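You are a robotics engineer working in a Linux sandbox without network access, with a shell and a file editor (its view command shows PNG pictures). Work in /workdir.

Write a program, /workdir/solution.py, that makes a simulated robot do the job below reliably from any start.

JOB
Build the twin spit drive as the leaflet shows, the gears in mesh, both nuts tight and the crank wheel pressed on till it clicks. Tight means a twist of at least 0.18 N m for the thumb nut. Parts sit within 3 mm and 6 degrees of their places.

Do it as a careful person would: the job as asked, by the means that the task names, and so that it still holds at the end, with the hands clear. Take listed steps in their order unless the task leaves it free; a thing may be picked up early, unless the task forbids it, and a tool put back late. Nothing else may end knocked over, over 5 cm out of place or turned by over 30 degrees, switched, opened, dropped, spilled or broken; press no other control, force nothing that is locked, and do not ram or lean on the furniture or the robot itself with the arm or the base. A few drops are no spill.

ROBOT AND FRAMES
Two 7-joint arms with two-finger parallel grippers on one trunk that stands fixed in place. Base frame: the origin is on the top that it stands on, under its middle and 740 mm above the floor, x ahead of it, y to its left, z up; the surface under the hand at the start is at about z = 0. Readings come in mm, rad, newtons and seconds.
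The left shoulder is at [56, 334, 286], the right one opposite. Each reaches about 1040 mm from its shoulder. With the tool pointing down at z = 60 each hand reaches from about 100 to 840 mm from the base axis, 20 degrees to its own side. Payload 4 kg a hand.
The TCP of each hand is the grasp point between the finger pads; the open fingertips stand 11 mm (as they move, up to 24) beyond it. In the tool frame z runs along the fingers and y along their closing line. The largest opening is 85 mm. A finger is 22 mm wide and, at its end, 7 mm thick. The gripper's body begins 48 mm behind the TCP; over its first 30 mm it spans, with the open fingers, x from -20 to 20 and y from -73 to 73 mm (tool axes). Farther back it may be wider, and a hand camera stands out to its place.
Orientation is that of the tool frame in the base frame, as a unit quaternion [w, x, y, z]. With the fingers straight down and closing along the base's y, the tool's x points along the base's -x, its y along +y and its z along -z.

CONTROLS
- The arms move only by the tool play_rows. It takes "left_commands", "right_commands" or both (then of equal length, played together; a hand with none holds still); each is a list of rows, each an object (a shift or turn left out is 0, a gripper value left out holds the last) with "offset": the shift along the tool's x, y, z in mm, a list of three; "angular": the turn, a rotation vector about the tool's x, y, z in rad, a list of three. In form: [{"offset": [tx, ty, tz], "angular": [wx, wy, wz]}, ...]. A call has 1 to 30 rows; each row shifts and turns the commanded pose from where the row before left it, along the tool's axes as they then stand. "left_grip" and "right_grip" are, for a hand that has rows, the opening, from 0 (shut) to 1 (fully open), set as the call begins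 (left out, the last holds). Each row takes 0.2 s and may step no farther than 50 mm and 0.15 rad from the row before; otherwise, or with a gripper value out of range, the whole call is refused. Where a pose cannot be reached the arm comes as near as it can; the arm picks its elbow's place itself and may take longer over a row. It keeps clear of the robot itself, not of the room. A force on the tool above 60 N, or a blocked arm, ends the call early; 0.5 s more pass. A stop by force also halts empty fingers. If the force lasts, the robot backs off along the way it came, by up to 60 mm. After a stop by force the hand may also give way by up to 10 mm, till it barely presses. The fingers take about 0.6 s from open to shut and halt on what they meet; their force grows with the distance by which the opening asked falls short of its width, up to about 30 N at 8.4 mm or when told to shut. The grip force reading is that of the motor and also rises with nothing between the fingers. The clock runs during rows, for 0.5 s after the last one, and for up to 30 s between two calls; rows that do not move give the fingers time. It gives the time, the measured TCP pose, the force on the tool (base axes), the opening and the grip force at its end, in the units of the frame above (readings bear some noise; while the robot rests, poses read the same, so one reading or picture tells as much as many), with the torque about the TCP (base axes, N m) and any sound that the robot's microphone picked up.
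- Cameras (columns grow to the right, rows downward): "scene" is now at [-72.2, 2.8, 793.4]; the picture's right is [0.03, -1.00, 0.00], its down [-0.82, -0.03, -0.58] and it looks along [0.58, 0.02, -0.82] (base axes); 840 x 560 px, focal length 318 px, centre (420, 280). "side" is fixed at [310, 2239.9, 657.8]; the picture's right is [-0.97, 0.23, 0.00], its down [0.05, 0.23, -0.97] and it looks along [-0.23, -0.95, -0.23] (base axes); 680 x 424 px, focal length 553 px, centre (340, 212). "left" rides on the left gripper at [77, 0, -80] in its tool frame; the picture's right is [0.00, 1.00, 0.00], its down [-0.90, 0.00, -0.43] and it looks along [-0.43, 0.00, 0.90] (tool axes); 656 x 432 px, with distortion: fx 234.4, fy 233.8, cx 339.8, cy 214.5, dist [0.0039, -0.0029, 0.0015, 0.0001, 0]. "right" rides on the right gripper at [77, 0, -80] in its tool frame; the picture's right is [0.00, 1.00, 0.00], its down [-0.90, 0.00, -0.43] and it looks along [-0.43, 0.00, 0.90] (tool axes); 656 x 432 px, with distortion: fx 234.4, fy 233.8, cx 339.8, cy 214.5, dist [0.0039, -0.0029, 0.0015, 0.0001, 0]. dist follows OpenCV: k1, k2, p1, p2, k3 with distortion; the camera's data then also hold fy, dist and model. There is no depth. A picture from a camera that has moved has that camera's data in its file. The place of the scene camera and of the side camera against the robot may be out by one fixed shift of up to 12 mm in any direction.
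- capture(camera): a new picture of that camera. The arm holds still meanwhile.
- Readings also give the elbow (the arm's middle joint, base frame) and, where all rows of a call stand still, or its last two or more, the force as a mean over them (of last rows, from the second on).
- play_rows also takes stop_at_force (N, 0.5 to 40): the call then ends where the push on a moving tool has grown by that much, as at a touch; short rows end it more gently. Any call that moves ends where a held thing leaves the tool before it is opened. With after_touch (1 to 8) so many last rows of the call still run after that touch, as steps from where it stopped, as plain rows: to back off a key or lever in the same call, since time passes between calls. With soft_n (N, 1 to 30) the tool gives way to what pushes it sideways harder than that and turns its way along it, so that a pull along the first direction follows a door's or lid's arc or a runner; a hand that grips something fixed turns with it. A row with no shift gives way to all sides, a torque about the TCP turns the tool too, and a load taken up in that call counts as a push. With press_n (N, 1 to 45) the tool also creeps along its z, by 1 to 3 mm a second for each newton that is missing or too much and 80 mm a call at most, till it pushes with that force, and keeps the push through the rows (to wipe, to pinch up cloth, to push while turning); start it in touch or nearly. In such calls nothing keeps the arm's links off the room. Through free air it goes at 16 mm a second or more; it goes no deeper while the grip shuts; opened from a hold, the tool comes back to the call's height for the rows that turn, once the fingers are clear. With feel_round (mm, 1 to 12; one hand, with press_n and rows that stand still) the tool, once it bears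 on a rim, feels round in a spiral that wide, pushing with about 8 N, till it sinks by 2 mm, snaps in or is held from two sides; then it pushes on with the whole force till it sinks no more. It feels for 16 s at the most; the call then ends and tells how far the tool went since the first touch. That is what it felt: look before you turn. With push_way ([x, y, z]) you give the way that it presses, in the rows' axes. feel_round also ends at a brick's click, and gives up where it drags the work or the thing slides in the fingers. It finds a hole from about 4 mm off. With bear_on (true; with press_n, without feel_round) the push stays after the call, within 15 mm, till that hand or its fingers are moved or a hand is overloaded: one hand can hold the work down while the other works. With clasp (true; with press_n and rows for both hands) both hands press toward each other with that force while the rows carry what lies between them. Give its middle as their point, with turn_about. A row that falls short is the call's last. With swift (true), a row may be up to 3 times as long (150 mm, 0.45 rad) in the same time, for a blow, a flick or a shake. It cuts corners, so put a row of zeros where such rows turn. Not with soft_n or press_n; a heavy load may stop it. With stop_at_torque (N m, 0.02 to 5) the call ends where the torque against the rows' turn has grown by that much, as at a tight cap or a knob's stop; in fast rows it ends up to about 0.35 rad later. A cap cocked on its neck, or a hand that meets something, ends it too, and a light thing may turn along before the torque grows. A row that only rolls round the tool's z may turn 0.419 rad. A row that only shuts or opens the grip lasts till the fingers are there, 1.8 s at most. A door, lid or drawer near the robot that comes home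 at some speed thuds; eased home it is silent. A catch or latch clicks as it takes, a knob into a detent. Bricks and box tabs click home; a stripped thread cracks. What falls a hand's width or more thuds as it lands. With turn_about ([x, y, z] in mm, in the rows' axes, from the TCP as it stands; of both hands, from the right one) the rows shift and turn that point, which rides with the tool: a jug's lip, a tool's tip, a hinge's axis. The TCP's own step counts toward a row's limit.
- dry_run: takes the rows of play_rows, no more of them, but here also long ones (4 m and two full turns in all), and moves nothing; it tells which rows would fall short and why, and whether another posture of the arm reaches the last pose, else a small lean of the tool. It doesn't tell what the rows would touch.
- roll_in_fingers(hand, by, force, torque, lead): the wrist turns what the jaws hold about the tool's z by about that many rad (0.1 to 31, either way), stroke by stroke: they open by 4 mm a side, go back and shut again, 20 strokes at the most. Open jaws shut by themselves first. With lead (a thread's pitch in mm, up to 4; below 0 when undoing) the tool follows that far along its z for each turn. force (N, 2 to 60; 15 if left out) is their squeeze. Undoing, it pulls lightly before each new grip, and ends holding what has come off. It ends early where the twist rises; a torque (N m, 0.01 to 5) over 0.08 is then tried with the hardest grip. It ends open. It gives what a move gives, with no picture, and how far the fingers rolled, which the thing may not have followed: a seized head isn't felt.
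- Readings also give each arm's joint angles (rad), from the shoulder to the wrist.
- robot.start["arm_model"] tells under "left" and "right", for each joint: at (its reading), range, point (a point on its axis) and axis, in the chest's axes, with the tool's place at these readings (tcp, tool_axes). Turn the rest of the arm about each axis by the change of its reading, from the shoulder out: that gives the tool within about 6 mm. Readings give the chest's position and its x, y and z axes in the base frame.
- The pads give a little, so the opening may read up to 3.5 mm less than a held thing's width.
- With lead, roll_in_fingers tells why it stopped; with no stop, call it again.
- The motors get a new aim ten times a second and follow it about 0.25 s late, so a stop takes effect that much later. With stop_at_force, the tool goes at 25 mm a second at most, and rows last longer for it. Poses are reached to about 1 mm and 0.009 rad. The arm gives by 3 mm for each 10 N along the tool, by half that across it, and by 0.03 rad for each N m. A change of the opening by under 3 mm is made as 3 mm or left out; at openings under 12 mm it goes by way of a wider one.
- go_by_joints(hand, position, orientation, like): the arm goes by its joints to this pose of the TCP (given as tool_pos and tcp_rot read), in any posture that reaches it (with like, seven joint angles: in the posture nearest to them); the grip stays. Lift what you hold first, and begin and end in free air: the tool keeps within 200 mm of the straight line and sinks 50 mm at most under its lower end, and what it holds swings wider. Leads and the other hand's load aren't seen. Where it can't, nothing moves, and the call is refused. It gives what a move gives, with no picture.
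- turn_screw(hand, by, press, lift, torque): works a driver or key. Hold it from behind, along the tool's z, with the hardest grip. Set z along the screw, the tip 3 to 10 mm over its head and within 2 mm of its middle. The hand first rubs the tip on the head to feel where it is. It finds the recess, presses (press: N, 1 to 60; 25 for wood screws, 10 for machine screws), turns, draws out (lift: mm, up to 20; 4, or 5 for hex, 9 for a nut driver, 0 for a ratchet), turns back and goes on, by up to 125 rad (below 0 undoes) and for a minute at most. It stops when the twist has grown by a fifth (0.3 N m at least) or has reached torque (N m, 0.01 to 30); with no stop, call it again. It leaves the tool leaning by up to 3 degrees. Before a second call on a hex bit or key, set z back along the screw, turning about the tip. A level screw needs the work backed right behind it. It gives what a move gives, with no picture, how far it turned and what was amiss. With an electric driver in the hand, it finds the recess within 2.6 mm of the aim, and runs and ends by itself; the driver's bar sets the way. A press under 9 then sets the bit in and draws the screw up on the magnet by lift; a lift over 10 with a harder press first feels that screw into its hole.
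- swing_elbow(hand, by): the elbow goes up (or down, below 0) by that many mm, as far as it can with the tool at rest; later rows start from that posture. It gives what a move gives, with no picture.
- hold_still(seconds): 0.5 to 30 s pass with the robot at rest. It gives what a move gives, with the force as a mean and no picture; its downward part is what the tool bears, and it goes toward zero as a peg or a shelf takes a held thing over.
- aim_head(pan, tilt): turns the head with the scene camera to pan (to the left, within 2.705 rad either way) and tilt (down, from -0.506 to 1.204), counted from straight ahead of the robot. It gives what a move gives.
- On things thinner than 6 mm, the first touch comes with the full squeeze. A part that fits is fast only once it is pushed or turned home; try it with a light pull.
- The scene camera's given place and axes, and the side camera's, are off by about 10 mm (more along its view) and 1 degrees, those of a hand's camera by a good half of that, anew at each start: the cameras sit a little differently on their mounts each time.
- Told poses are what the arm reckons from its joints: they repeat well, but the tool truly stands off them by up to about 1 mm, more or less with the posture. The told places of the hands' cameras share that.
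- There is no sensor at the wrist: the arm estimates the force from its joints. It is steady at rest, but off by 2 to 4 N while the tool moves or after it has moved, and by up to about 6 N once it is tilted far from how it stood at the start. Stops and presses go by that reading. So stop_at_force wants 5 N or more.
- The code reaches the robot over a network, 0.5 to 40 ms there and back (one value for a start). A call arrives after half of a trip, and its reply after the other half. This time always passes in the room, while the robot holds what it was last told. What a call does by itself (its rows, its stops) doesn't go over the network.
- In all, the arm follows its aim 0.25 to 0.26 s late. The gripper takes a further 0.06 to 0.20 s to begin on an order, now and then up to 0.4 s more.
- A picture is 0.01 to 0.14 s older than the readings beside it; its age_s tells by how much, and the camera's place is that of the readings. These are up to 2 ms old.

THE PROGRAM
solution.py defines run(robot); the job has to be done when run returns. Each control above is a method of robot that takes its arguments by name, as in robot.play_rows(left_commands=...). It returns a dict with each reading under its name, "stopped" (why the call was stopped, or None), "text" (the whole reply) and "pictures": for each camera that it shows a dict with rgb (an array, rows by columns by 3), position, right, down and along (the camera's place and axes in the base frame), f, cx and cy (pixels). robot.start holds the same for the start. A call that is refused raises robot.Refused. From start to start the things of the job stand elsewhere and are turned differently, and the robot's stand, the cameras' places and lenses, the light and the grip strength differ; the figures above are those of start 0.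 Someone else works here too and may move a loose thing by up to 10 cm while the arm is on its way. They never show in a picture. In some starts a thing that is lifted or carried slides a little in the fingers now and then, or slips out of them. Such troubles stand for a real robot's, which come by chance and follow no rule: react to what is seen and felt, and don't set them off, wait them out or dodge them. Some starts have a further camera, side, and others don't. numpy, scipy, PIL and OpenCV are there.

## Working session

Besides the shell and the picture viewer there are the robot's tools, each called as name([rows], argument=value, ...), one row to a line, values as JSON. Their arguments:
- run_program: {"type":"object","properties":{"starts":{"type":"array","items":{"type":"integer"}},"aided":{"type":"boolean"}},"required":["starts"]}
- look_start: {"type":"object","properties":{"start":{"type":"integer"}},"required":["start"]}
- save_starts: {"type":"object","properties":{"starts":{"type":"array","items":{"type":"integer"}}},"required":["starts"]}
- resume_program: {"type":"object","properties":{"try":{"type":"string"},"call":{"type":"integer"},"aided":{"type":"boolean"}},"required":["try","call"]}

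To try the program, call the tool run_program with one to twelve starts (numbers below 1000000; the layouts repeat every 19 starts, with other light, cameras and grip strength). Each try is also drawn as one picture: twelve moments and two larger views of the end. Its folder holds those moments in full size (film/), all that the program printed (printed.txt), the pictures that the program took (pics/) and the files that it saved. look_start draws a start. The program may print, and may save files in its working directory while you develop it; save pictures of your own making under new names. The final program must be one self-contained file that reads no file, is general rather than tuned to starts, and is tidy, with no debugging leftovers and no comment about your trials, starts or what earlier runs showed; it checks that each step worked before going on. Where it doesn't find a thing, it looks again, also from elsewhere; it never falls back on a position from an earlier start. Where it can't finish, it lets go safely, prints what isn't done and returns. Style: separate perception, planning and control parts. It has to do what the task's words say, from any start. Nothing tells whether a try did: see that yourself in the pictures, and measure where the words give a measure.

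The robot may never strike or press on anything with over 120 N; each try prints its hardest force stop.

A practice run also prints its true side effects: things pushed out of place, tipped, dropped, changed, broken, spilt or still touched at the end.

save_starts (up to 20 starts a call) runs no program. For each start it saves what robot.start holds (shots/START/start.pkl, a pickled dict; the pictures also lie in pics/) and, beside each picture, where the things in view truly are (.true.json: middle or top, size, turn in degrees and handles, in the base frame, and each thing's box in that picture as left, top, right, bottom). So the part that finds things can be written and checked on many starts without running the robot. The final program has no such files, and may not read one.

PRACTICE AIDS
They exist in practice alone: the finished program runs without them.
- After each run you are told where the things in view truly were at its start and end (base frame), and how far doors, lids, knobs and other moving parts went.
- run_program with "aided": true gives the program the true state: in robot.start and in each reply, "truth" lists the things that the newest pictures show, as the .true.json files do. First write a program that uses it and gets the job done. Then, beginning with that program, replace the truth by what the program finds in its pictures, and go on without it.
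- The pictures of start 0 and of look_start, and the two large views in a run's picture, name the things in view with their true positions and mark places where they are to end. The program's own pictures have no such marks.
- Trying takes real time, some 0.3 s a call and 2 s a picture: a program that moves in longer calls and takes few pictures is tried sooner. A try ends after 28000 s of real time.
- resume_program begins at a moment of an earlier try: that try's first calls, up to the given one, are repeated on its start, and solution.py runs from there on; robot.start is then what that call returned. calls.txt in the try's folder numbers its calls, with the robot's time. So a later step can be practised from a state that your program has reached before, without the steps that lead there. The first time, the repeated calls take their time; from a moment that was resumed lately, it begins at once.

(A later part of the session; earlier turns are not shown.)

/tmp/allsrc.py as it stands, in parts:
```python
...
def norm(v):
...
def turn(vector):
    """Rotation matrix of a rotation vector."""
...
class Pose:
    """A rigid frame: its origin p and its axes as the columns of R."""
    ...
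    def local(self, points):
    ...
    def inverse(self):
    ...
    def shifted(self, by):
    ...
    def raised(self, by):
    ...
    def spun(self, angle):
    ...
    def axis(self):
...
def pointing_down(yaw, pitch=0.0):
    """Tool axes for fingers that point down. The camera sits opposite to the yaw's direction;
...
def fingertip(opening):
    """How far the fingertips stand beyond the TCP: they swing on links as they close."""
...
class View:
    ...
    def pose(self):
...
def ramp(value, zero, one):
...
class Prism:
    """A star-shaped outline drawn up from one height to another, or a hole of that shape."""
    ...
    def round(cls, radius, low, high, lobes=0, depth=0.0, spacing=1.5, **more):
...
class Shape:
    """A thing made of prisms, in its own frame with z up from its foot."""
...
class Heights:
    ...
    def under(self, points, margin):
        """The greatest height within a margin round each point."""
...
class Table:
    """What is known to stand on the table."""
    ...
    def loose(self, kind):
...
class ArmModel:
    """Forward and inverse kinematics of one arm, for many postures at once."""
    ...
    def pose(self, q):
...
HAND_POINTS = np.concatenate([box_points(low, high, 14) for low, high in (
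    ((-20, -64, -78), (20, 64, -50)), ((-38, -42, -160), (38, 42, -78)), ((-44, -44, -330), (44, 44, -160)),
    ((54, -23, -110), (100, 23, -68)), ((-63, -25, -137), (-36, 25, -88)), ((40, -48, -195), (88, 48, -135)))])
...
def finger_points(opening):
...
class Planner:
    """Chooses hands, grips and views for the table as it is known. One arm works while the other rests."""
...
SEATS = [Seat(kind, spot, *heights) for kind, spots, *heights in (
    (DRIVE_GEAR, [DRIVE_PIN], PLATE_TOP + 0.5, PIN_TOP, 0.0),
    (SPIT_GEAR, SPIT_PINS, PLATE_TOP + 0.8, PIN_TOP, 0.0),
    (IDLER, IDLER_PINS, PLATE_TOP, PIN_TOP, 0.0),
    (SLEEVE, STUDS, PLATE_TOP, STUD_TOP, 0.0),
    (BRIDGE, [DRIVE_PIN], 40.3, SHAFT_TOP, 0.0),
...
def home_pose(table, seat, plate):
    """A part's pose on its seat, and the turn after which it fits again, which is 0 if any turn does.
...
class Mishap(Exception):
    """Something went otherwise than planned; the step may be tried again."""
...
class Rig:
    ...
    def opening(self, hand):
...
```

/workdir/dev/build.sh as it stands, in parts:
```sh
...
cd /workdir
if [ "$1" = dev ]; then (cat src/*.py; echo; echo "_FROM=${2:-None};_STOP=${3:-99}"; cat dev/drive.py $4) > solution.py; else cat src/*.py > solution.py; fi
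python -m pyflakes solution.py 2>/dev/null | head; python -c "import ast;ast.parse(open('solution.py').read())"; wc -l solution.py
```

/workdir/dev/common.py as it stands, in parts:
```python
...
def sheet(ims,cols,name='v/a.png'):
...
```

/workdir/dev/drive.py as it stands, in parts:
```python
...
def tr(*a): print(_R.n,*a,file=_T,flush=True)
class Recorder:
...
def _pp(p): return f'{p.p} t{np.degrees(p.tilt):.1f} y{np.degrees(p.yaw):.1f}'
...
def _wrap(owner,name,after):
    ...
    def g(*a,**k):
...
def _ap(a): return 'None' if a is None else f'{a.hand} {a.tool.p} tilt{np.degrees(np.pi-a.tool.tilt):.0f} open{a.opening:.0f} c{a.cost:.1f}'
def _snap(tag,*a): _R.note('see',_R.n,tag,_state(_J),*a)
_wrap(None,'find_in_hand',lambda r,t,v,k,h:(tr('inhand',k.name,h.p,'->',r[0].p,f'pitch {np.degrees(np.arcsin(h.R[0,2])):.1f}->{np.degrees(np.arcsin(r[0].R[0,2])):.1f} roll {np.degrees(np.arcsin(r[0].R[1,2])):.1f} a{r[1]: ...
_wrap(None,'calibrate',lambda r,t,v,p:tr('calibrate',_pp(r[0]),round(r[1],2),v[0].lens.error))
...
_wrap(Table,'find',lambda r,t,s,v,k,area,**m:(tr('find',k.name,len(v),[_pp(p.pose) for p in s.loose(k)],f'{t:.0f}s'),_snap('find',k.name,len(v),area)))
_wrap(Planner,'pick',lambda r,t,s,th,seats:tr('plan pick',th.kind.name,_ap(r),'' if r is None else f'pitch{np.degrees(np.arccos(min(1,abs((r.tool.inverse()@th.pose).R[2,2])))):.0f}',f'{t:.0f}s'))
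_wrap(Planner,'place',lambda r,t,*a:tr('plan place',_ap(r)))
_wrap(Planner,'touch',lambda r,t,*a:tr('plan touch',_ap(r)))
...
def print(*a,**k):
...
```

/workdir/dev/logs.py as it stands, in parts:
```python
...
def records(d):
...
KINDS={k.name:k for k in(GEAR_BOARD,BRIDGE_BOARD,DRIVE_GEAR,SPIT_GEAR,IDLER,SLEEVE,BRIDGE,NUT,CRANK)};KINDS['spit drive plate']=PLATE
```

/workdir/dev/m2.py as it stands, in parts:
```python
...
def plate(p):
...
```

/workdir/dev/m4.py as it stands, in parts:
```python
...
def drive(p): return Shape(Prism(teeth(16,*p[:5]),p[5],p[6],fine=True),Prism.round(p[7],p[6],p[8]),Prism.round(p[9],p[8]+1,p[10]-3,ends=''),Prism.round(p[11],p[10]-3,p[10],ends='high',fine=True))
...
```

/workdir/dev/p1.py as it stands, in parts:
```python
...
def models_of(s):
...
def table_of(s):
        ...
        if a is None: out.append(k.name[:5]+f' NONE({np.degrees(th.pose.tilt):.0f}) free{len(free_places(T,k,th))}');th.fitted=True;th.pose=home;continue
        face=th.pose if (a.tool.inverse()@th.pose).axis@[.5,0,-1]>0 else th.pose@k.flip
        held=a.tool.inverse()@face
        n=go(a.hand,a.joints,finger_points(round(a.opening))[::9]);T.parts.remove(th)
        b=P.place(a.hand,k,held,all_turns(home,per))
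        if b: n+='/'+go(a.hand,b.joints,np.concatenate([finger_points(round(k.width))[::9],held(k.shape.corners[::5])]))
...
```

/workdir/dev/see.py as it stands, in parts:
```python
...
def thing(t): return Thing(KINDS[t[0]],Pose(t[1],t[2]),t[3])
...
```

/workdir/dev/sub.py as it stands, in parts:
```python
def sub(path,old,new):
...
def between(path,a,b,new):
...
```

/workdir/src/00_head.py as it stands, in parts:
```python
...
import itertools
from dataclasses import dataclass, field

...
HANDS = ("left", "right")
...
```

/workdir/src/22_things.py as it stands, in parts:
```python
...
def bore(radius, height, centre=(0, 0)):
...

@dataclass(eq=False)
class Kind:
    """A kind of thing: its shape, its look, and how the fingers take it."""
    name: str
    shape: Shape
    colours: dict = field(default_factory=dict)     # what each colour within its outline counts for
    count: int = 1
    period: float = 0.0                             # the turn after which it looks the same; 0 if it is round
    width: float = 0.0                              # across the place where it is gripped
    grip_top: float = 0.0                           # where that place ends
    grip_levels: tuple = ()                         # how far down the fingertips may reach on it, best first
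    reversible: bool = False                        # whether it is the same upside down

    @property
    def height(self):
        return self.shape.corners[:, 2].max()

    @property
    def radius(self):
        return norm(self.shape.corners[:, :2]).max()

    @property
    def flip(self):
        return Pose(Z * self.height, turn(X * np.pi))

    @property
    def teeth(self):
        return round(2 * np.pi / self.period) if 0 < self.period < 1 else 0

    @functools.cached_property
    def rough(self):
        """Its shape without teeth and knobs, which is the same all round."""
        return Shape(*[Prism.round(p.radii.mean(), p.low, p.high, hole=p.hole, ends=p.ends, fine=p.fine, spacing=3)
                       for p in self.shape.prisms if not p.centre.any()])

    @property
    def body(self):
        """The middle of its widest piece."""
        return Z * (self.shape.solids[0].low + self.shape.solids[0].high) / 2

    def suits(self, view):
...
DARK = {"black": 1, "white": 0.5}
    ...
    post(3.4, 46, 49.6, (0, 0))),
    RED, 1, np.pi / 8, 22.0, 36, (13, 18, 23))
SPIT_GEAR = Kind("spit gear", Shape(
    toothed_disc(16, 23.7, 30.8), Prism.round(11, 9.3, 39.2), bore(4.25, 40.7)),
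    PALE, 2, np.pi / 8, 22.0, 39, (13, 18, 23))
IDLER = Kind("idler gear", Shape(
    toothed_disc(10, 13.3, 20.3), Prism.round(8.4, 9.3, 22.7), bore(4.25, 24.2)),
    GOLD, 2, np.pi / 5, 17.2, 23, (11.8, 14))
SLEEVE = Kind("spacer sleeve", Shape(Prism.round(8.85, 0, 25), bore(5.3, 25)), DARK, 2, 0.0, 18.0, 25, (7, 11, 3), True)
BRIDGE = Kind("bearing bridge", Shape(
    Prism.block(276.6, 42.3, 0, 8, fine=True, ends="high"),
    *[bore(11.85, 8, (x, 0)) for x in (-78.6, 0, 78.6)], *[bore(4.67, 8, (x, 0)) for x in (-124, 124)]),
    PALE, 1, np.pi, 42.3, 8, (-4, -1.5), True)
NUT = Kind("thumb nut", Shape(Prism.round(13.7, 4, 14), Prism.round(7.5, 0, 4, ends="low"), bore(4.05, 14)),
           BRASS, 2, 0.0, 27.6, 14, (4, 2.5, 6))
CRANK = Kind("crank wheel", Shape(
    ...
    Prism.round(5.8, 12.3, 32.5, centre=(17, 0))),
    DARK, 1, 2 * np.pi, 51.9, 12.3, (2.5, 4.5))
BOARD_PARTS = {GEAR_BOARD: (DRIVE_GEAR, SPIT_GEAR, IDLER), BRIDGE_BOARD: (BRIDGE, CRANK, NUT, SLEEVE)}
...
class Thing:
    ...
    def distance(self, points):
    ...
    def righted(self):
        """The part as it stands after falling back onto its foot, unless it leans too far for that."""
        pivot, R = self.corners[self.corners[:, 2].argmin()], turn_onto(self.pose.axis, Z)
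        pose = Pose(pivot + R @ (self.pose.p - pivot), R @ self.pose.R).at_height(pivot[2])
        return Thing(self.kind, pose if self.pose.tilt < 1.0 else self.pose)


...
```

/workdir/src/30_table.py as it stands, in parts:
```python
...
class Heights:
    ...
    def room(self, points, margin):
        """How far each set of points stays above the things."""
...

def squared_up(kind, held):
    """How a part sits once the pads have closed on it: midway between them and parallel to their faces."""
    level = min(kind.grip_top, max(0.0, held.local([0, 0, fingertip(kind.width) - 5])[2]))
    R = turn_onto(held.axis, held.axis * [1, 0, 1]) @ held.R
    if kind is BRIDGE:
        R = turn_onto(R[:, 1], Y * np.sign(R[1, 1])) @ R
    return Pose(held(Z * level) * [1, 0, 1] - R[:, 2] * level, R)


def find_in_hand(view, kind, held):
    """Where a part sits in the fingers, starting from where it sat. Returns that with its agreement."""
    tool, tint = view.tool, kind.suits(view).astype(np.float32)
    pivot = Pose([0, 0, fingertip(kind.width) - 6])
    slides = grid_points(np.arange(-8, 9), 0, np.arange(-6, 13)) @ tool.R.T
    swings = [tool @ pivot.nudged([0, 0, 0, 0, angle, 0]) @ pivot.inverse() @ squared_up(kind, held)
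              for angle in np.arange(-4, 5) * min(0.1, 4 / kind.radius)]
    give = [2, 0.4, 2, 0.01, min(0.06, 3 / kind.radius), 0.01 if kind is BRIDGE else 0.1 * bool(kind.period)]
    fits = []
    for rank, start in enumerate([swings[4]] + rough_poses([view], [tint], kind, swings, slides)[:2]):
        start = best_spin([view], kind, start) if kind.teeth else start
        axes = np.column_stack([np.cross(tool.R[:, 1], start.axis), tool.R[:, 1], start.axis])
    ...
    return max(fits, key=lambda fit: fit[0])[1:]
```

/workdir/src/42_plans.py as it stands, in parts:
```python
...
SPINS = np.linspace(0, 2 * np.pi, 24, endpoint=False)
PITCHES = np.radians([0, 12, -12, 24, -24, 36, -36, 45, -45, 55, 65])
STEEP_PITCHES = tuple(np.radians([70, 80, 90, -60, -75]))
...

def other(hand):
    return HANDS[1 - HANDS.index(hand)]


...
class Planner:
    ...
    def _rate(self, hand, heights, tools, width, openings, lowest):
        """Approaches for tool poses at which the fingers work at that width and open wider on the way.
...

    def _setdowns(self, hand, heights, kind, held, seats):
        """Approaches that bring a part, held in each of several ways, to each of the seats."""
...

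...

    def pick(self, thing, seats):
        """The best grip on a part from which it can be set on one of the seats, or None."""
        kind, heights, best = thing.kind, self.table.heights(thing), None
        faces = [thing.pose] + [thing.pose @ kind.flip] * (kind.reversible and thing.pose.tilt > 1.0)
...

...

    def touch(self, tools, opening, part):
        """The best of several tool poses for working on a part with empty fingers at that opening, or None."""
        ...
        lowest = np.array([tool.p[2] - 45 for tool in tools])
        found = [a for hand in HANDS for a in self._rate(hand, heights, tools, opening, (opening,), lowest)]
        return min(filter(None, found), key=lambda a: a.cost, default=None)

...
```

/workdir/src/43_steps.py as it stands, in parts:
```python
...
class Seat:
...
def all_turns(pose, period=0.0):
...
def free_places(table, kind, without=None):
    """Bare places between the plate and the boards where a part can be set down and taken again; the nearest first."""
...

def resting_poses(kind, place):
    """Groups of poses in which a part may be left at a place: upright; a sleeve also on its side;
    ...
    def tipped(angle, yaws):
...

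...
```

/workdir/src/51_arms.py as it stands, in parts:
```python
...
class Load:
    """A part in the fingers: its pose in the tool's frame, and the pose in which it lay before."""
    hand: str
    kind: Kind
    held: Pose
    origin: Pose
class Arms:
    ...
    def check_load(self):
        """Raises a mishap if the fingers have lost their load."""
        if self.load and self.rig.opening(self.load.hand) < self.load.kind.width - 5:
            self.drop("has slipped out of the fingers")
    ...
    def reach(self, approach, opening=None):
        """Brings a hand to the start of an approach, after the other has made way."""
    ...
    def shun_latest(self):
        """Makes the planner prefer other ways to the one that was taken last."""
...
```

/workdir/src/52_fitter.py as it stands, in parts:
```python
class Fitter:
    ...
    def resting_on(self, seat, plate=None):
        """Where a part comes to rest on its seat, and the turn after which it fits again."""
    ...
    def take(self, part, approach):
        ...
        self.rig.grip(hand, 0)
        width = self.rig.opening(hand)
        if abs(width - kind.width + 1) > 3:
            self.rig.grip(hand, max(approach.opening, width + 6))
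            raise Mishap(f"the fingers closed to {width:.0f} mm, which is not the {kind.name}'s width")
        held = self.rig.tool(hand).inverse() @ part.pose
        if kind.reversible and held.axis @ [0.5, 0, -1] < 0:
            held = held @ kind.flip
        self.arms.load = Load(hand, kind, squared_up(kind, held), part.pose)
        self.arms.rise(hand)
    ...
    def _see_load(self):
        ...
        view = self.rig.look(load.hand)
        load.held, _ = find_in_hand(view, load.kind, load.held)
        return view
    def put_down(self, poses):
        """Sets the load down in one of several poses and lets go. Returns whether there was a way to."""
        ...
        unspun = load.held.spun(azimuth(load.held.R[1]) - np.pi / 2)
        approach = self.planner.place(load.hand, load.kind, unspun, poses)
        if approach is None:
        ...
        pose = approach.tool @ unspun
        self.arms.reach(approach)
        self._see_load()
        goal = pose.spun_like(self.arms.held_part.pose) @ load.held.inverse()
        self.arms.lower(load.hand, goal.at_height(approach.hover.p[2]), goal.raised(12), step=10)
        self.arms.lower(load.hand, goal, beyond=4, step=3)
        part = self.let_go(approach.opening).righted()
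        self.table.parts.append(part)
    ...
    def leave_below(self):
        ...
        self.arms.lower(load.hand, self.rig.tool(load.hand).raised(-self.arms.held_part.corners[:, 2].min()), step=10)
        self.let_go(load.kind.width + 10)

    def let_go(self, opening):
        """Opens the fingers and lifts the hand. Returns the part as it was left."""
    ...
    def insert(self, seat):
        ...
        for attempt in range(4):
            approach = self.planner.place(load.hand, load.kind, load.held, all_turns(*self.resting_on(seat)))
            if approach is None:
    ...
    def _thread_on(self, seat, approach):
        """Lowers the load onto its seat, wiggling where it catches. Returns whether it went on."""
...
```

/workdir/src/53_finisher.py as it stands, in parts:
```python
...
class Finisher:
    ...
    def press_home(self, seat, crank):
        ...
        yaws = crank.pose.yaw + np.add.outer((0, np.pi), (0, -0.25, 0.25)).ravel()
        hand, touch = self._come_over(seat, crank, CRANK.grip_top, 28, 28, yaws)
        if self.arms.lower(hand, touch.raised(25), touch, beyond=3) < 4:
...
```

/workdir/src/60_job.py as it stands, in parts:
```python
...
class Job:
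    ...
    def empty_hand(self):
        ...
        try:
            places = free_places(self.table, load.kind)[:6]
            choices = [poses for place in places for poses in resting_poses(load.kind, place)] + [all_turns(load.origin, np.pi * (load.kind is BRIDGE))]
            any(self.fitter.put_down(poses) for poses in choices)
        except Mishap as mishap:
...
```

```bash
cd /workdir; cp -r src /tmp/src_ctx4; cat > /tmp/e1.py <<'EOF'
from sub import *
# ---- kinds
sub('22_things.py','''@dataclass(eq=False)
class Kind:''','''@dataclass(frozen=True)
class Waist:
    """A stretch of a part's axis at which the fingers can take it, and how wide the part is there."""
    width: float
    low: float
    high: float


@dataclass(eq=False)
class Kind:''')
sub('22_things.py','''    width: float = 0.0                              # across the place where it is gripped
    grip_top: float = 0.0                           # where that place ends
    grip_levels: tuple = ()                         # how far down the fingertips may reach on it, best first
''','''    waists: tuple = ()                              # it is held by the first to be fitted
    grip_levels: tuple = ()                         # how far down the fingertips may then reach, best first
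''')
sub('22_things.py','''    @property
    def height(self):''','''    @property
    def width(self):
        return self.waists[0].width

    @property
    def height(self):''')
sub('22_things.py',"RED, 1, np.pi / 8, 22.0, 36, (13, 18, 23))","RED, 1, np.pi / 8, (Waist(22.0, 9.3, 36), Waist(60.6, 0, 9.3)), (13, 18, 23))")
sub('22_things.py',"PALE, 2, np.pi / 8, 22.0, 39, (13, 18, 23))","PALE, 2, np.pi / 8, (Waist(22.0, 9.3, 39), Waist(61.0, 0, 9.3)), (13, 18, 23))")
sub('22_things.py',"GOLD, 2, np.pi / 5, 17.2, 23, (11.8, 14))","GOLD, 2, np.pi / 5, (Waist(17.2, 9.3, 23), Waist(39.8, 0, 9.3)), (11.8, 14))")
sub('22_things.py',"SLEEVE = Kind(\"spacer sleeve\", Shape(Prism.round(8.85, 0, 25), bore(5.3, 25)), DARK, 2, 0.0, 18.0, 25, (7, 11, 3), True)",
 "SLEEVE = Kind(\"spacer sleeve\", Shape(Prism.round(8.85, 0, 25), bore(5.3, 25)),\n              DARK, 2, 0.0, (Waist(18.0, 0, 25),), (7, 11, 3), True)")
sub('22_things.py',"PALE, 1, np.pi, 42.3, 8, (-4, -1.5), True)","PALE, 1, np.pi, (Waist(42.3, 0, 8),), (-4, -1.5, 1.8), True)")
sub('22_things.py',"BRASS, 2, 0.0, 27.6, 14, (4, 2.5, 6))","BRASS, 2, 0.0, (Waist(27.6, 4, 14),), (4, 2.5, 6))")
sub('22_things.py',"DARK, 1, 2 * np.pi, 51.9, 12.3, (2.5, 4.5))","DARK, 1, 2 * np.pi, (Waist(51.9, 0, 12.3),), (2.5, 4.5))")
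sub('22_things.py',"self.pose.tilt < 1.0 else","self.pose.tilt < 1.1 else")
# ---- in hand
sub('30_table.py','''def squared_up(kind, held):''','''def squared_up(kind, held, width):''')
sub('30_table.py','''    level = min(kind.grip_top, max(0.0, held.local([0, 0, fingertip(kind.width) - 5])[2]))''','''    level = np.clip(held.local([0, 0, fingertip(width) - 5])[2], 0, kind.height)''')
sub('30_table.py','def find_in_hand(view, kind, held):','def find_in_hand(view, kind, held, width):')
sub('30_table.py','pivot = Pose([0, 0, fingertip(kind.width) - 6])','pivot = Pose([0, 0, fingertip(width) - 6])')
sub('30_table.py','@ squared_up(kind, held)','@ squared_up(kind, held, width)')
# ---- plans
between('42_plans.py','@dataclass\nclass Approach','def other(hand)','''@dataclass(eq=False)
class Grip:
    """A way to hold a part: the tool's pose in the part's frame, before any spin about the part's axis."""
    tool: Pose
    width: float
    cost: float = 0.0

    @property
    def pitch(self):
        return np.pi - self.tool.tilt


@dataclass
class Approach:
    """A tool pose, and the place and posture from which a straight move leads to it."""
    hand: str
    tool: Pose
    hover: Pose
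    joints: np.ndarray
    opening: float
    cost: float
    grip: Grip = None


def unhindered(kind, grips):
    """The grips in which nothing but the pads comes near the part."""
    return [grip for grip in grips if kind.shape.distance(
        grip.tool(np.concatenate([HAND_POINTS, finger_points(round(grip.width + 8))]))).min() > 1.0]


@functools.cache
def fitting_grips(kind):
    """The grips in which a part can be set on its seat. Its axis crosses the pads' ends, or with a steep pitch their sides."""
    found, tip = [], fingertip(kind.width)
    for pitch, (rank, level), side in itertools.product(PITCHES, enumerate(kind.grip_levels), (-6, 0, 4)):
        crossing = level + (11 + side) * abs(np.sin(pitch))
        contact = min(kind.waists[0].high - max(crossing, 0), (11 - side) / max(abs(np.sin(pitch)), 1e-6))
        if contact > 5.5 and abs(pitch) >= (0.3, 0.0, 0.7)[np.sign(side) + 1]:
            R = pointing_down(0.0, pitch)
            found.append(Grip(Pose(Z * crossing - R @ [side * np.sign(pitch), 0, tip], R), kind.width,
                              1.5 * abs(pitch) + 0.4 * rank + 1.5 * ramp(contact, 11, 5)))
    for pitch, (rank, level) in itertools.product(STEEP_PITCHES * (kind is not BRIDGE), enumerate(kind.grip_levels[:2])):
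        R = pointing_down(0.0, pitch)
        found.append(Grip(Pose(Z * level - R @ [-11 * np.sign(pitch), 0, tip - 4], R), kind.width,
                          1.5 * abs(pitch) + 0.4 * rank + 1))
    return unhindered(kind, found)


@functools.cache
def moving_grips(kind):
    """Grips on each of a part's waists from all sides, to move it or turn it over. The bridge is taken off its middle."""
    if kind is BRIDGE:
        return [Grip(grip.tool.shifted(X * along), grip.width, grip.cost + abs(along) / 20)
                for grip in fitting_grips(kind) for along in (0, -40, 40)]
    found = []
    for waist, pitch, side, depth in itertools.product(kind.waists, SPINS, (-10, -5, 0, 5, 10), (1.5, 4.5, 9)):
        R, tip = pointing_down(0.0, pitch), fingertip(waist.width)
        tool = Pose(Z * (waist.low + waist.high) / 2 - R @ [side, 0, tip - depth], R)
        line = tool.local(np.arange(waist.low + 0.25, waist.high, 0.5)[:, None] * Z)
        contact = 0.5 * ((np.abs(line[:, 0]) < 11) & (line[:, 2] < tip)).sum()
        if contact > 5.5:
            found.append(Grip(tool, waist.width, 2 * ramp(contact, 12, 5) + 0.08 * abs(side) + ramp(depth, 9, 0)))
    return unhindered(kind, found)


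def cheapest(approaches):
    return min(filter(None, approaches), key=lambda approach: approach.cost, default=None)


''')
between('42_plans.py','    def _setdowns(','    def touch(','''    def _with_grips(self, hand, heights, kind, grips, poses, gaps):
        """For each grip that has one, the best approach to a part in any of the poses.
        gaps: by how much the fingers may stand wider than the part on their way."""
        best, feet = {}, [pose(kind.shape.corners)[:, 2].min() - 4 for pose in poses]
        for width in sorted({grip.width for grip in grips}):
            tries = [(grip, pose @ grip.tool, foot) for grip in grips if grip.width == width for pose, foot in zip(poses, feet)
                     if pose.R[2] @ grip.tool.axis < -0.33 and abs(pose.R[2] @ grip.tool.R[:, 1]) < 0.47]
            if not tries:
                continue
            tried, tools, lowest = zip(*tries)
            found = self._rate(hand, heights, tools, width, [width + gap for gap in gaps], np.array(lowest))
            for approach, grip in zip(found, tried):
                if approach:
                    approach.grip = grip
                    approach.cost += 1.5 * (np.pi - approach.tool.tilt) + 4 * abs(approach.tool.R[2, 1])
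                    best[grip] = cheapest([best.get(grip), approach])
        return best

    def _pickups(self, hand, heights, thing, grips):
        kind = thing.kind
        faces = [thing.pose] + [thing.pose @ kind.flip] * (kind.reversible and thing.pose.tilt > 1.0)
        poses = [pose for face in faces for pose in all_turns(face, np.pi * (kind is BRIDGE))]
        return list(self._with_grips(hand, heights, kind, grips, poses, (18, 10)).values())

    def _onward(self, heights, kind, pickups, goals):
        """The pickup from which a part is best set down in one of the goal poses, at the cost of both, or None."""
        found = []
        for hand in HANDS:
            own = {pickup.grip: pickup for pickup in pickups if pickup.hand == hand}
            for grip, setdown in self._with_grips(hand, heights, kind, own, goals, (12, 7)).items():
                found.append(replace(own[grip], cost=own[grip].cost + grip.cost + setdown.cost))
        return cheapest(found)

    def place(self, load, held, goals):
        """The best way to set a load, held so, down in one of the goal poses, or None."""
        grip = Grip(held.inverse(), load.width)
        return self._with_grips(load.hand, self.table.heights(), load.kind, [grip], goals, (12, 7)).get(grip)

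    def pick(self, thing, seats):
        """The best grip on a part from which it can be set on one of the seats, or None."""
        heights, best = self.table.heights(thing), None
        for flattest, steepest in ((-1.0, 0.01), (0.01, 0.45), (0.45, np.pi)):
            grips = [grip for grip in fitting_grips(thing.kind) if flattest < grip.pitch <= steepest
                     and (best is None or grip.cost + 1.5 * grip.pitch < best.cost)]
            pickups = [pickup for hand in HANDS for pickup in self._pickups(hand, heights, thing, grips)]
            best = cheapest([best, self._onward(heights, thing.kind, pickups, seats)])
        return best

    def restage(self, thing, seats):
        """A grip on a part, and poses on a free place to leave it in: such that it can be brought to a seat from there,
        or else, for one that lies overturned, less far overturned."""
        kind, heights, pickups = thing.kind, self.table.heights(thing), []
        for hand in HANDS:
            found = sorted(self._pickups(hand, heights, thing, moving_grips(kind)), key=lambda a: a.cost + a.grip.cost)
            alike = Counter()
            for pickup in found:
                key = (pickup.grip.width, *np.round(pickup.grip.tool.axis, 2))
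                alike[key] += 1
                pickups += [pickup] * (alike[key] <= 3)
        places = free_places(self.table, kind, thing)[:5] if pickups else []
        for place in places:
            for poses in resting_poses(heights, kind, place):
                approach = self._onward(heights, kind, pickups, poses)
                if approach and self.pick(Thing(kind, poses[0]).righted(), seats, thing):
                    return approach, poses
        for tilt in [np.pi / 2] * (thing.pose.tilt > 1.8) + [thing.pose.tilt] * (thing.pose.tilt > 1.1):
            for place in (place for place in places if norm(place - thing.centre) > 50):
                poses = tipped(heights, kind, place, (tilt, -tilt), SPINS)
                approach = self._onward(heights, kind, pickups, poses)
                if approach:
                    return approach, poses
        return None, None

''')
sub('42_plans.py','''    def pick(self, thing, seats):
        """The best grip on a part from which it can be set on one of the seats, or None."""
        heights, best = self.table.heights(thing), None''','''    def pick(self, thing, seats, instead_of=None):
        """The best grip on a part from which it can be set on one of the seats, or None."""
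        heights, best = self.table.heights(instead_of or thing), None''')
sub('42_plans.py','''        found = [a for hand in HANDS for a in self._rate(hand, heights, tools, opening, (opening,), lowest)]
        return min(filter(None, found), key=lambda a: a.cost, default=None)''','''        return cheapest(a for hand in HANDS for a in self._rate(hand, heights, tools, opening, (opening,), lowest))''')
sub('00_head.py','from dataclasses import dataclass, field','from collections import Counter\nfrom dataclasses import dataclass, field, replace')
between('43_steps.py','def resting_poses',None,'''def tipped(heights, kind, place, tilts, yaws):
    """The poses in which a part, tipped by one of the tilts and turned by one of the yaws, has room on a place."""
    poses = [Pose(-turn(Y * tilt) @ kind.body, turn(Y * tilt)) for tilt in tilts]
    poses = [Pose(place).spun(yaw) @ pose.raised(-pose(kind.shape.corners)[:, 2].min()) for pose in poses for yaw in yaws]
    return [pose for pose in poses if heights.room(pose(kind.shape.corners), 4) > -1]


def resting_poses(heights, kind, place):
    """Groups of poses in which a part may be left at a place: upright; a sleeve also on its side;
    a wheel also leaning to either side, from where it falls back onto its foot."""
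    groups = [([0.0], SPINS)]
    if kind is SLEEVE:
        groups += [([np.pi / 2], (yaw, yaw + np.pi)) for yaw in SPINS[:12:3]]
    elif kind is not BRIDGE:
        groups += [((tilt, -tilt), SPINS) for tilt in (0.4, 0.75, 1.0)]
    return filter(None, (tipped(heights, kind, place, *group) for group in groups))


''')
# ---- arms
sub('51_arms.py','''    """A part in the fingers: its pose in the tool's frame, and the pose in which it lay before."""
    hand: str
    kind: Kind
''','''    """A part in the fingers: its width there, its pose in the tool's frame, and the pose in which it lay before."""
    hand: str
    kind: Kind
    width: float
''')
sub('51_arms.py','self.load.kind.width - 5','self.load.width - 5')
# ---- fitter
sub('52_fitter.py','''        width = self.rig.opening(hand)
        if abs(width - kind.width + 1) > 3:
            self.rig.grip(hand, max(approach.opening, width + 6))
            raise Mishap(f"the fingers closed to {width:.0f} mm, which is not the {kind.name}'s width")
        held = self.rig.tool(hand).inverse() @ part.pose
        if kind.reversible and held.axis @ [0.5, 0, -1] < 0:
            held = held @ kind.flip
        self.arms.load = Load(hand, kind, squared_up(kind, held), part.pose)''','''        opening, width = self.rig.opening(hand), approach.grip.width
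        if abs(opening - width + 1) > 3:
            self.rig.grip(hand, max(approach.opening, opening + 6))
            raise Mishap(f"the fingers closed to {opening:.0f} mm, which is not the {kind.name}'s width")
        held = self.rig.tool(hand).inverse() @ part.pose
        if kind.reversible and held.axis @ approach.grip.tool.inverse().axis < 0:
            held = held @ kind.flip
        self.arms.load = Load(hand, kind, width, squared_up(kind, held, width), part.pose)''')
sub('52_fitter.py','find_in_hand(view, load.kind, load.held)','find_in_hand(view, load.kind, load.held, load.width)')
sub('52_fitter.py','self.planner.place(load.hand, load.kind, unspun, poses)','self.planner.place(load, unspun, poses)')
sub('52_fitter.py','self.let_go(load.kind.width + 10)','self.let_go(load.width + 10)')
sub('52_fitter.py','''self.planner.place(load.hand, load.kind, load.held, all_turns(*self.resting_on(seat)))''','''self.planner.place(load, load.held, all_turns(*self.resting_on(seat)))''')
sub('52_fitter.py','''            self.arms.reach(approach)
            if self._thread_on(seat, approach):''','''            try:
                self.arms.reach(approach)
            except Refusal:
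                self.arms.shun_latest()
                continue
            if self._thread_on(seat, approach):''')
sub('53_finisher.py','CRANK.grip_top','CRANK.waists[0].high')
sub('60_job.py','''            places = free_places(self.table, load.kind)[:6]
            choices = [poses for place in places for poses in resting_poses(load.kind, place)] + [all_turns(load.origin, np.pi * (load.kind is BRIDGE))]
            any(self.fitter.put_down(poses) for poses in choices)''','''            places, heights = free_places(self.table, load.kind)[:6], self.table.heights()
            choices = [poses for place in places for poses in resting_poses(heights, load.kind, place)]
            any(map(self.fitter.put_down, choices + [all_turns(load.origin, np.pi * (load.kind is BRIDGE))]))''')
sub('dev/drive.py',"lambda r,t,v,k,h:(tr('inhand'","lambda r,t,v,k,h,w:(tr('inhand'")
sub('dev/drive.py',"lambda r,t,s,th,seats:tr('plan pick'","lambda r,t,s,th,seats,*a:tr('plan pick'")
sub('dev/drive.py',"_wrap(Planner,'place'","_wrap(Planner,'restage',lambda r,t,s,th,seats:tr('plan restage',th.kind.name,_pp(th.pose),_ap(r[0]),r[0] and f'w{r[0].grip.width} pitch{np.degrees(r[0].grip.pitch):.0f} to {_pp(r[1][0])}',f'{t:.0f}s'))\n_wrap(Planner,'place'")
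sub('dev/p1.py',"b=P.place(a.hand,k,held,all_turns(home,per))","b=P.place(Load(a.hand,k,k.width,held,None),held,all_turns(home,per))")
sub('dev/p1.py',"(a.tool.inverse()@th.pose).axis@[.5,0,-1]>0","(a.tool.inverse()@th.pose).axis@a.grip.tool.R[2]>0")
EOF
PYTHONPATH=dev python /tmp/e1.py; dev/build.sh; ls /tmp/sv | head -3; cat dev/common.py dev/logs.py; grep -n "grip_top\|grips(" src/*.py dev/*.py | cut -c1-120
```

```text
2320 solution.py
011_start0
011_start1
011_start3
import glob,pickle,sys,os,json,time
_src=''.join(open(f).read() for f in sorted(glob.glob('/workdir/src/*.py')))
_d=f'/tmp/src{os.getpid()}';os.makedirs(_d,exist_ok=True);open(_d+'/allsrc.py','w').write(_src);open('/tmp/allsrc.py','w').write(_src)
sys.path.insert(0,_d);sys.path.insert(0,'/workdir')
from allsrc import *
np.set_printoptions(precision=3,suppress=True,linewidth=170)
def draw(view,items,centre=None,size=45,out=300,gamma=.7):
    """items: (shape,pose,colour); crop round a 3D centre, size in mm"""
    im=(255*(view.rgb[...,::-1]/255.)**gamma).astype('u1')
    if centre is None: k=out;o=np.zeros(2);W,H=int(im.shape[1]*k),int(im.shape[0]*k)
    else:
        c=view.project(np.array(centre,float));h=size*view.scale(np.array(centre,float));k=out/(2*h);o=c-h;W=H=out
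    im=cv2.warpAffine(im,np.array([[k,0,-o[0]*k],[0,k,-o[1]*k]]),(W,H),flags=cv2.INTER_CUBIC)
    for sh,po,col in items:
        pts=sh.edges(po.local(view.pose.p))[0] if hasattr(sh,'edges') else np.array(sh,float)
        pts=po(pts);pts=pts[view.shows(pts)]
        for u in (view.project(pts)-o)*k: cv2.circle(im,(int(u[0]*16),int(u[1]*16)),12,col,-1,cv2.LINE_AA,4)
    return im
def sheet(ims,cols,name='v/a.png'):
    H=max(i.shape[0] for i in ims);W=max(i.shape[1] for i in ims)
    ims=[cv2.copyMakeBorder(i,0,H-i.shape[0],0,W-i.shape[1],0) for i in ims]
    ims=list(ims)+[np.zeros_like(ims[0])]*(-len(ims)%cols)
    cv2.imwrite('/workdir/'+name,np.vstack([np.hstack(ims[i:i+cols]) for i in range(0,len(ims),cols)]))
def label(im,t):
    cv2.putText(im,str(t),(3,14),0,.45,(0,0,0),3);cv2.putText(im,str(t),(3,14),0,.45,(0,255,255),1);return im
def joint_fit(views,items,lens=None,reaches=(4,3,2,2)):
    """items: list of [make(params)->Shape, params, pose, give]; fits shape parameters too"""
    for reach in reaches:
        sizes=[len(i[1])+6 for i in items];off=np.r_[0,np.cumsum(sizes)]
        M=[]
        for k,(mk,par,pose,give) in enumerate(items):
            sh=mk(par)
            for v in views:
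                m=match_edges(v,sh,pose,reach)
                if len(m.points)<10: continue
                # derivative of the points by the shape parameters, through the nearest outline point
                def cloud(s): 
                    return np.concatenate([np.c_[p.outline+p.centre,np.full(len(p.outline),z)] for p in s.prisms for z in (p.low,p.high)])
                base=cloud(sh);idx=norm(m.points[:,None]-base[None]).argmin(1)
                D=np.stack([(cloud(mk(np.array(par)+1e-3*e))-base)[idx]/1e-3 for e in np.eye(len(par))],-1) if len(par) else np.zeros((len(idx),3,0))
                M.append((k,m,D))
        def res(x):
            out=[]
            for k,m,D in M:
                y=x[off[k]:off[k+1]];po=items[k][2].nudged(y[:6])
                cam=m.view.told.nudged(m.view.lens.error+x[-6:]) if lens is m.view.lens else None
                out.append(((m.view.project(po(m.points+D@y[6:]),cam)-m.pixels)*m.normals).sum(1))
            return np.concatenate(out)
        sig=np.concatenate([np.r_[np.maximum(i[3],1e-5),np.full(len(i[1]),2.)] for i in items]+[[10,10,10,.02,.02,.02]])
        x=descend(res,np.zeros(off[-1]+6),np.concatenate([m.weights for _,m,_ in M]),.5*reach,lambda x:x/sig)
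        r=res(x)
        for k,i in enumerate(items):
            y=x[off[k]:off[k+1]];i[2]=i[2].nudged(y[:6]);i[1]=np.array(i[1])+y[6:]
        if lens: lens.error=lens.error+x[-6:]
    print('median miss',np.median(np.abs(r)),len(r),lens.error if lens else '')
    for i in items: print('  ',i[2].p,round(np.degrees(i[2].yaw),2),round(np.degrees(i[2].tilt),2),i[1])
from common import *
def records(d):
    f=open(os.path.join(d,'log.pkl'),'rb')
    while True:
        try: yield pickle.load(f)
        except EOFError: return
def load_survey(d):
    """views by tag, calibrated lenses, truth"""
    L={};views=[];truth=[];R={}
    for r in records(d):
        if r[0]=='start':
            R.update(r[1]);L={c:Lens() for c in r[1]['pictures']};first={c:View(p,L[c],R.get(c+'_grip_width')) for c,p in r[1]['pictures'].items()};rep=r[1]
        elif r[0]=='call':
            rep=r[4];R.update(rep)
            if r[2]=='capture':
                c=r[3]['camera'];v=View(rep['pictures'][c],L[c],R.get(c+'_grip_width'));v.cam=c;v.n=r[1];v.tag='';views.append(v)
        elif r[0]=='tag': views[-1].tag=r[2]
        for t in rep.get('truth',[]):
            if not any(o['name']==t['name'] and o['centre']==t['centre'] for o in truth): truth.append(t)
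    plate=spot_plate(list(first.values()))
    for h in HANDS:
        W=[v for v in views if v.tag=='plate' and v.cam==h]
        p,a=calibrate(W,plate)
        if a>.5: plate=p
    return first,views,plate,truth
SURVEYS=sorted(glob.glob('/workdir/runs/01[12]_*'),key=lambda d:int(d.split('start')[1]))
def survey(d):
    os.makedirs('/tmp/sv',exist_ok=True);f='/tmp/sv/'+os.path.basename(d)
    if not os.path.exists(f):
        first,V,plate,T=load_survey(d)
        for v in list(first.values())+V: v._cache={}
        pickle.dump((first,V,plate,T),open(f,'wb'))
    r=pickle.load(open(f,'rb'))
    for v in list(r[0].values())+r[1]: v.screens=[]
    return r
KINDS={k.name:k for k in(GEAR_BOARD,BRIDGE_BOARD,DRIVE_GEAR,SPIT_GEAR,IDLER,SLEEVE,BRIDGE,NUT,CRANK)};KINDS['spit drive plate']=PLATE
src/42_plans.py:42:def fitting_grips(kind):
src/42_plans.py:60:def moving_grips(kind):
src/42_plans.py:64:                for grip in fitting_grips(kind) for along in (0, -40, 40)]
src/42_plans.py:159:    def _with_grips(self, hand, heights, kind, grips, poses, gaps):
src/42_plans.py:181:        return list(self._with_grips(hand, heights, kind, grips, poses, (18, 10)).values())
src/42_plans.py:188:            for grip, setdown in self._with_grips(hand, heights, kind, own, goals, (12, 7)).items():
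src/42_plans.py:195:        return self._with_grips(load.hand, self.table.heights(), load.kind, [grip], goals, (12, 7)).
src/42_plans.py:201:            grips = [grip for grip in fitting_grips(thing.kind) if flattest < grip.pitch <= steepest
src/42_plans.py:212:            found = sorted(self._pickups(hand, heights, thing, moving_grips(kind)), key=lambda a: a.
dev/p2.py:14:    tools=[f.spun(sp)@t for t,c in grips(k) for f in faces for sp in ((0,np.pi) if k is BRIDGE else SPINS)]
dev/p4.py:5:G=[(np.degrees(np.arccos(-t.R[2,2])),th.pose.spun(sp)@t) for t,c in grips(k) for sp in SPINS];G=[(a,t) for a
dev/p5.py:5:    G=grips(k);pit=np.array([round(np.degrees(np.arctan2(t.R[2,0],-t.R[2,2]))) for t,c in G])
```

```bash
cd /workdir/dev; export OMP_NUM_THREADS=1 OPENBLAS_NUM_THREADS=1; (python p1.py 0 1 3 5 21 25 26 27 > /tmp/p1a.txt 2>&1 &  python p1.py 28 29 30 31 32 34 36 37 > /tmp/p1b.txt 2>&1; wait); cat /tmp/p1a.txt /tmp/p1b.txt | cut -c1-330
```

```text
0 30 s tr 83 dri r2|spi r1|spi r2|idl r3|idl r4 p12t12|spa l4|spa r16 p45t45|bea l4|thu l2 p0t11 Tl0.4 room64|thu l3 Tr1.3 room64|cra l4 p12t13
1 42 s tr 71 dri l2|spi l2|spi l3 p12t12|idl l2|idl l3|spa l6 p12t12|RESTAGE l8 lean90 1|spa l16 p55t35|bea l6 p12t12|thu l6 p24t24 Tl0.5 room64|thu l7 p24t24 Tl1.6 room64|cra l9 p36t36
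3 42 s tr 94 dri l3 p12t12|spi l3 p12t12|spi l4 p12t4|idl l7 p12t12|idl r5 p0t24|spa r5 p12t12|spa r3|bea r4|thu r4 p12t12 Tr1.6 room64|thu r5 p12t15 Tr0.6 room64|cra r5 p24t24
5 51 s tr 93 dri l3 p12t12|spi l3 p12t12|spi l6 p36t22|idl l3|idl l6 p24t24|spa r8 p24t24|RESTAGE r5 lean90 1|spa r10 p45t45|bea r4 p0t2|thu r2 Tr1.0 room64|thu r4 p12t12 Tl1.0 room64|cra r3
21 41 s tr 63 dri r2|spi l3 p0t16|spi r3 p0t16|idl r3|idl r3|spa l5 p12t12|spa l3|bea l2|thu l2 Tl0.4 room64|thu l6 p12t11 Tl0.6 room64|cra l2
25 37 s tr 57 dri r2|spi r2|spi r3 p12t12|idl r3|idl r5 p24t2|spa l4|spa l3|bea l2|thu l2 Tl0.4 room64|thu l4 p12t28 Tl0.4 room64|cra l2
26 30 s tr 68 dri r2|spi r2|spi r1|idl r2|idl r2|spa r3|spa r10 p45t45|bea r3|thu r2 Tr0.6 room64|thu l5 p12t12 Tr0.9 room64|cra l2
27 38 s tr 66 dri r2|spi r1|spi r3 p12t5|idl r2|idl r6 p36t11|spa l4|spa l4|bea l4|thu l2 Tl0.3 room64|thu l4 Tl1.0 room64|cra l2
28 34 s tr 83 dri r2|spi r2|spi r2|idl r4|idl r2|spa r5 p24t24|spa l6|bea r5 p12t12|thu r5 p24t24 Tr0.8 room24|thu l7 p24t17 Tr1.6 room64|cra l4
29 31 s tr 72 dri r2|spi l4|spi l1|idl l3|idl l2|spa l4|spa l11 p45t45|bea l3|thu l4 p12t12 Tl0.9 room64|thu l6 p24t13 Tl0.6 room34|cra l5 p24t24
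30 42 s tr 83 dri l2|spi l1|spi l1|idl l2|idl l5 p24t1|spa l4|RESTAGE l3 lean90 1|spa r10 p45t45|bea l3|thu l2 Tl0.2 room44|thu l4 p12t12 Tl0.9 room64|cra l3
31 44 s tr 108 dri l2|spi l1|spi l4 p24t24|idl l3|idl l6 p24t9|spa r16 p55t36|spa r6 p12t12|bea r4|RESTAGE r12 lean23 2|thu l2 Tl0.2 room64|thu r6 p12t12 Tl0.8 room64|cra r3
32 49 s tr 67 dri l4 p12t12|spi l3 p12t12|spi l6 p24t18|idl l3|idl l5 p24t3|spa r5 p12t12|spa r5 p12t12|bea r3|thu r2 Tr0.2 room63|thu r2 Tr0.2 room64|cra r3
34 51 s tr 71 dri r3|spi r4|spi r4 p12t3|idl r4|idl r5 p12t12|spa l4|spa l3|bea l3|thu l3 Tl1.7 room64|thu l6 p36t5 Tr1.0 room64|cra l2
36 44 s tr 64 dri l2|spi l2|spi l1|idl l2|idl l2|spa l6 p24t24|spa l4 p12t12|bea l4 p12t12|thu l5 p24t24 Tl1.0 room64|RESTAGE l11 lean23 1|thu l3 Tl0.2 room64|cra l10 p45t29
37 51 s tr 69 dri r2|spi r2|spi r3 p0t16|idl r3|idl r3|spa r5 p24t24|spa r9 p45t45|bea l4|thu l5 p12t12 Tr1.6 room64|thu l6 p24t21 Tl1.0 room64|crank NONE(0) free18
```

```bash
cd /workdir/dev; export OMP_NUM_THREADS=1 OPENBLAS_NUM_THREADS=1; cat > p5.py <<'EOF'
from p1 import *
for a in sys.argv[1:]:
    s,n=map(int,a.split(':'));st,M=models_of(s);T=table_of(s);J={h:np.array(st[h+'_joint angles']) for h in HANDS};P=Planner(M,T,J.get)
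    for seat in SEATS[:n]:
        th=T.loose(seat.kind)[0];th.pose=home_pose(T,seat,T.plate.pose)[0];th.fitted=True
    seat=SEATS[n];k=seat.kind;th=T.loose(k)[0];H=T.heights(th);print(k.name,th.pose.p,np.degrees(th.pose.tilt),[b.pose.local(th.pose.p) for b in T.boards])
    goals=all_turns(home_pose(T,seat,T.plate.pose)[0].raised(seat.rest))
    for G in fitting_grips(k),moving_grips(k):
      for h in HANDS:
        ups=P._pickups(h,H,th,G);print(h,len(G),len(ups),sorted({round(np.degrees(a.grip.pitch)) for a in ups}),'down',sorted({round(np.degrees(g.pitch)) for g in P._with_grips(h,H,k,G,goals,(12,7))}))
EOF
python p5.py 37:10; cat /workdir/shots/37/pics/*scene.true.json | python -c "
import json,sys
for t in json.load(sys.stdin):
    if 'crank' in t['name'] or 'board' in t['name']: print(t)"
```

```text
crank wheel [603.59  322.203   4.355] 2.2588727439225506e-06 [array([637.615, -81.848,   4.355]), array([  5.969, -91.957,   4.355])]
left 25 0 [] down [0, 12, 24, 36, 45, 55, 60, 70]
right 25 0 [] down [0, 12, 24, 36, 45, 55, 60, 70]
left 344 0 [] down [0, 15, 30, 45, 60]
right 344 0 [] down [0, 15, 30, 45, 60]Traceback (most recent call last):
  File "<string>", line 4, in <module>
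    if 'crank' in t['name'] or 'board' in t['name']: print(t)
                  ~^^^^^^^^
TypeError: string indices must be integers, not 'str'
```

```bash
cd /workdir/dev; export OMP_NUM_THREADS=1 OPENBLAS_NUM_THREADS=1; cat > st.py <<'EOF'
from logs import *
K2={k.name:k for k in KINDS.values()}
def table_from(st):
    T=Table();th=[Thing(K2[n],Pose(p,R),f) for n,p,R,f in st['things']];T.plate,T.boards,T.parts=th[0],th[1:3],th[3:];T.leaflet=Pose(*st['leaflet']);return T
def at(run,n,tag='find'):
    """table, planner at the first 'see' record of that tag at or after call n"""
    R={}
    for r in records('/workdir/runs/'+run):
        if r[0]=='start': R.update(r[1]);chest=Pose(r[1]['chest position'],np.array(r[1]['chest axes']).T);M={h:ArmModel(r[1]['arm_model'][h],chest) for h in HANDS}
        if r[0]=='call': R.update(r[4])
        if r[0]=='see' and r[1]>=n and r[2]==tag:
            T=table_from(r[3]);J={h:np.array(R[h+'_joint angles']) for h in HANDS};P=Planner(M,T,J.get);P.rests=r[3]['rests'];return T,P,SEATS[r[3]['done']]
def goals_of(T,seat):
    pose,per=home_pose(T,seat,T.plate.pose);return all_turns(pose.raised(seat.rest),per*(seat.kind is BRIDGE))
def topmap(T,c,half=120,out=400,without=None):
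    H=T.heights(without);g=np.stack(np.meshgrid(np.linspace(c[0]+half,c[0]-half,out),np.linspace(c[1]+half,c[1]-half,out),[0],indexing='ij'),-1)[:,:,0]
    return cv2.applyColorMap((H.under(g,0)*3.5).clip(0,255).astype('u1'),cv2.COLORMAP_TURBO)
if __name__=='__main__':
    T,P,seat=at(sys.argv[1],int(sys.argv[2]),*sys.argv[3:]);k=seat.kind
    for th in T.loose(k):
        print(k.name,th.pose.p,np.degrees(th.pose.tilt));H=T.heights(th);t=time.time()
        for h in HANDS:
            ups=P._pickups(h,H,th,moving_grips(k));print(h,len(ups),sorted({(a.grip.width,round(np.degrees(a.grip.pitch))) for a in ups}))
        a,poses=P.restage(th,goals_of(T,seat));print(a and (a.hand,a.cost,np.degrees(np.pi-a.tool.tilt),poses[0].p,np.degrees(poses[0].tilt)),time.time()-t)
    sheet([topmap(T,th.centre) for th in T.loose(k)],2)
EOF
python st.py 016_start39 275
```

```text
crank wheel [649.956 265.24   24.63 ] 139.09120516161823
left 35 [(51.9, 120), (51.9, 135), (51.9, 150), (51.9, 165)]
right 0 []
('left', np.float64(9.94920849664259), np.float64(19.712343452391995), array([597.707, 103.443,  21.71 ]), np.float64(57.295779513082316)) 16.62750482559204
```

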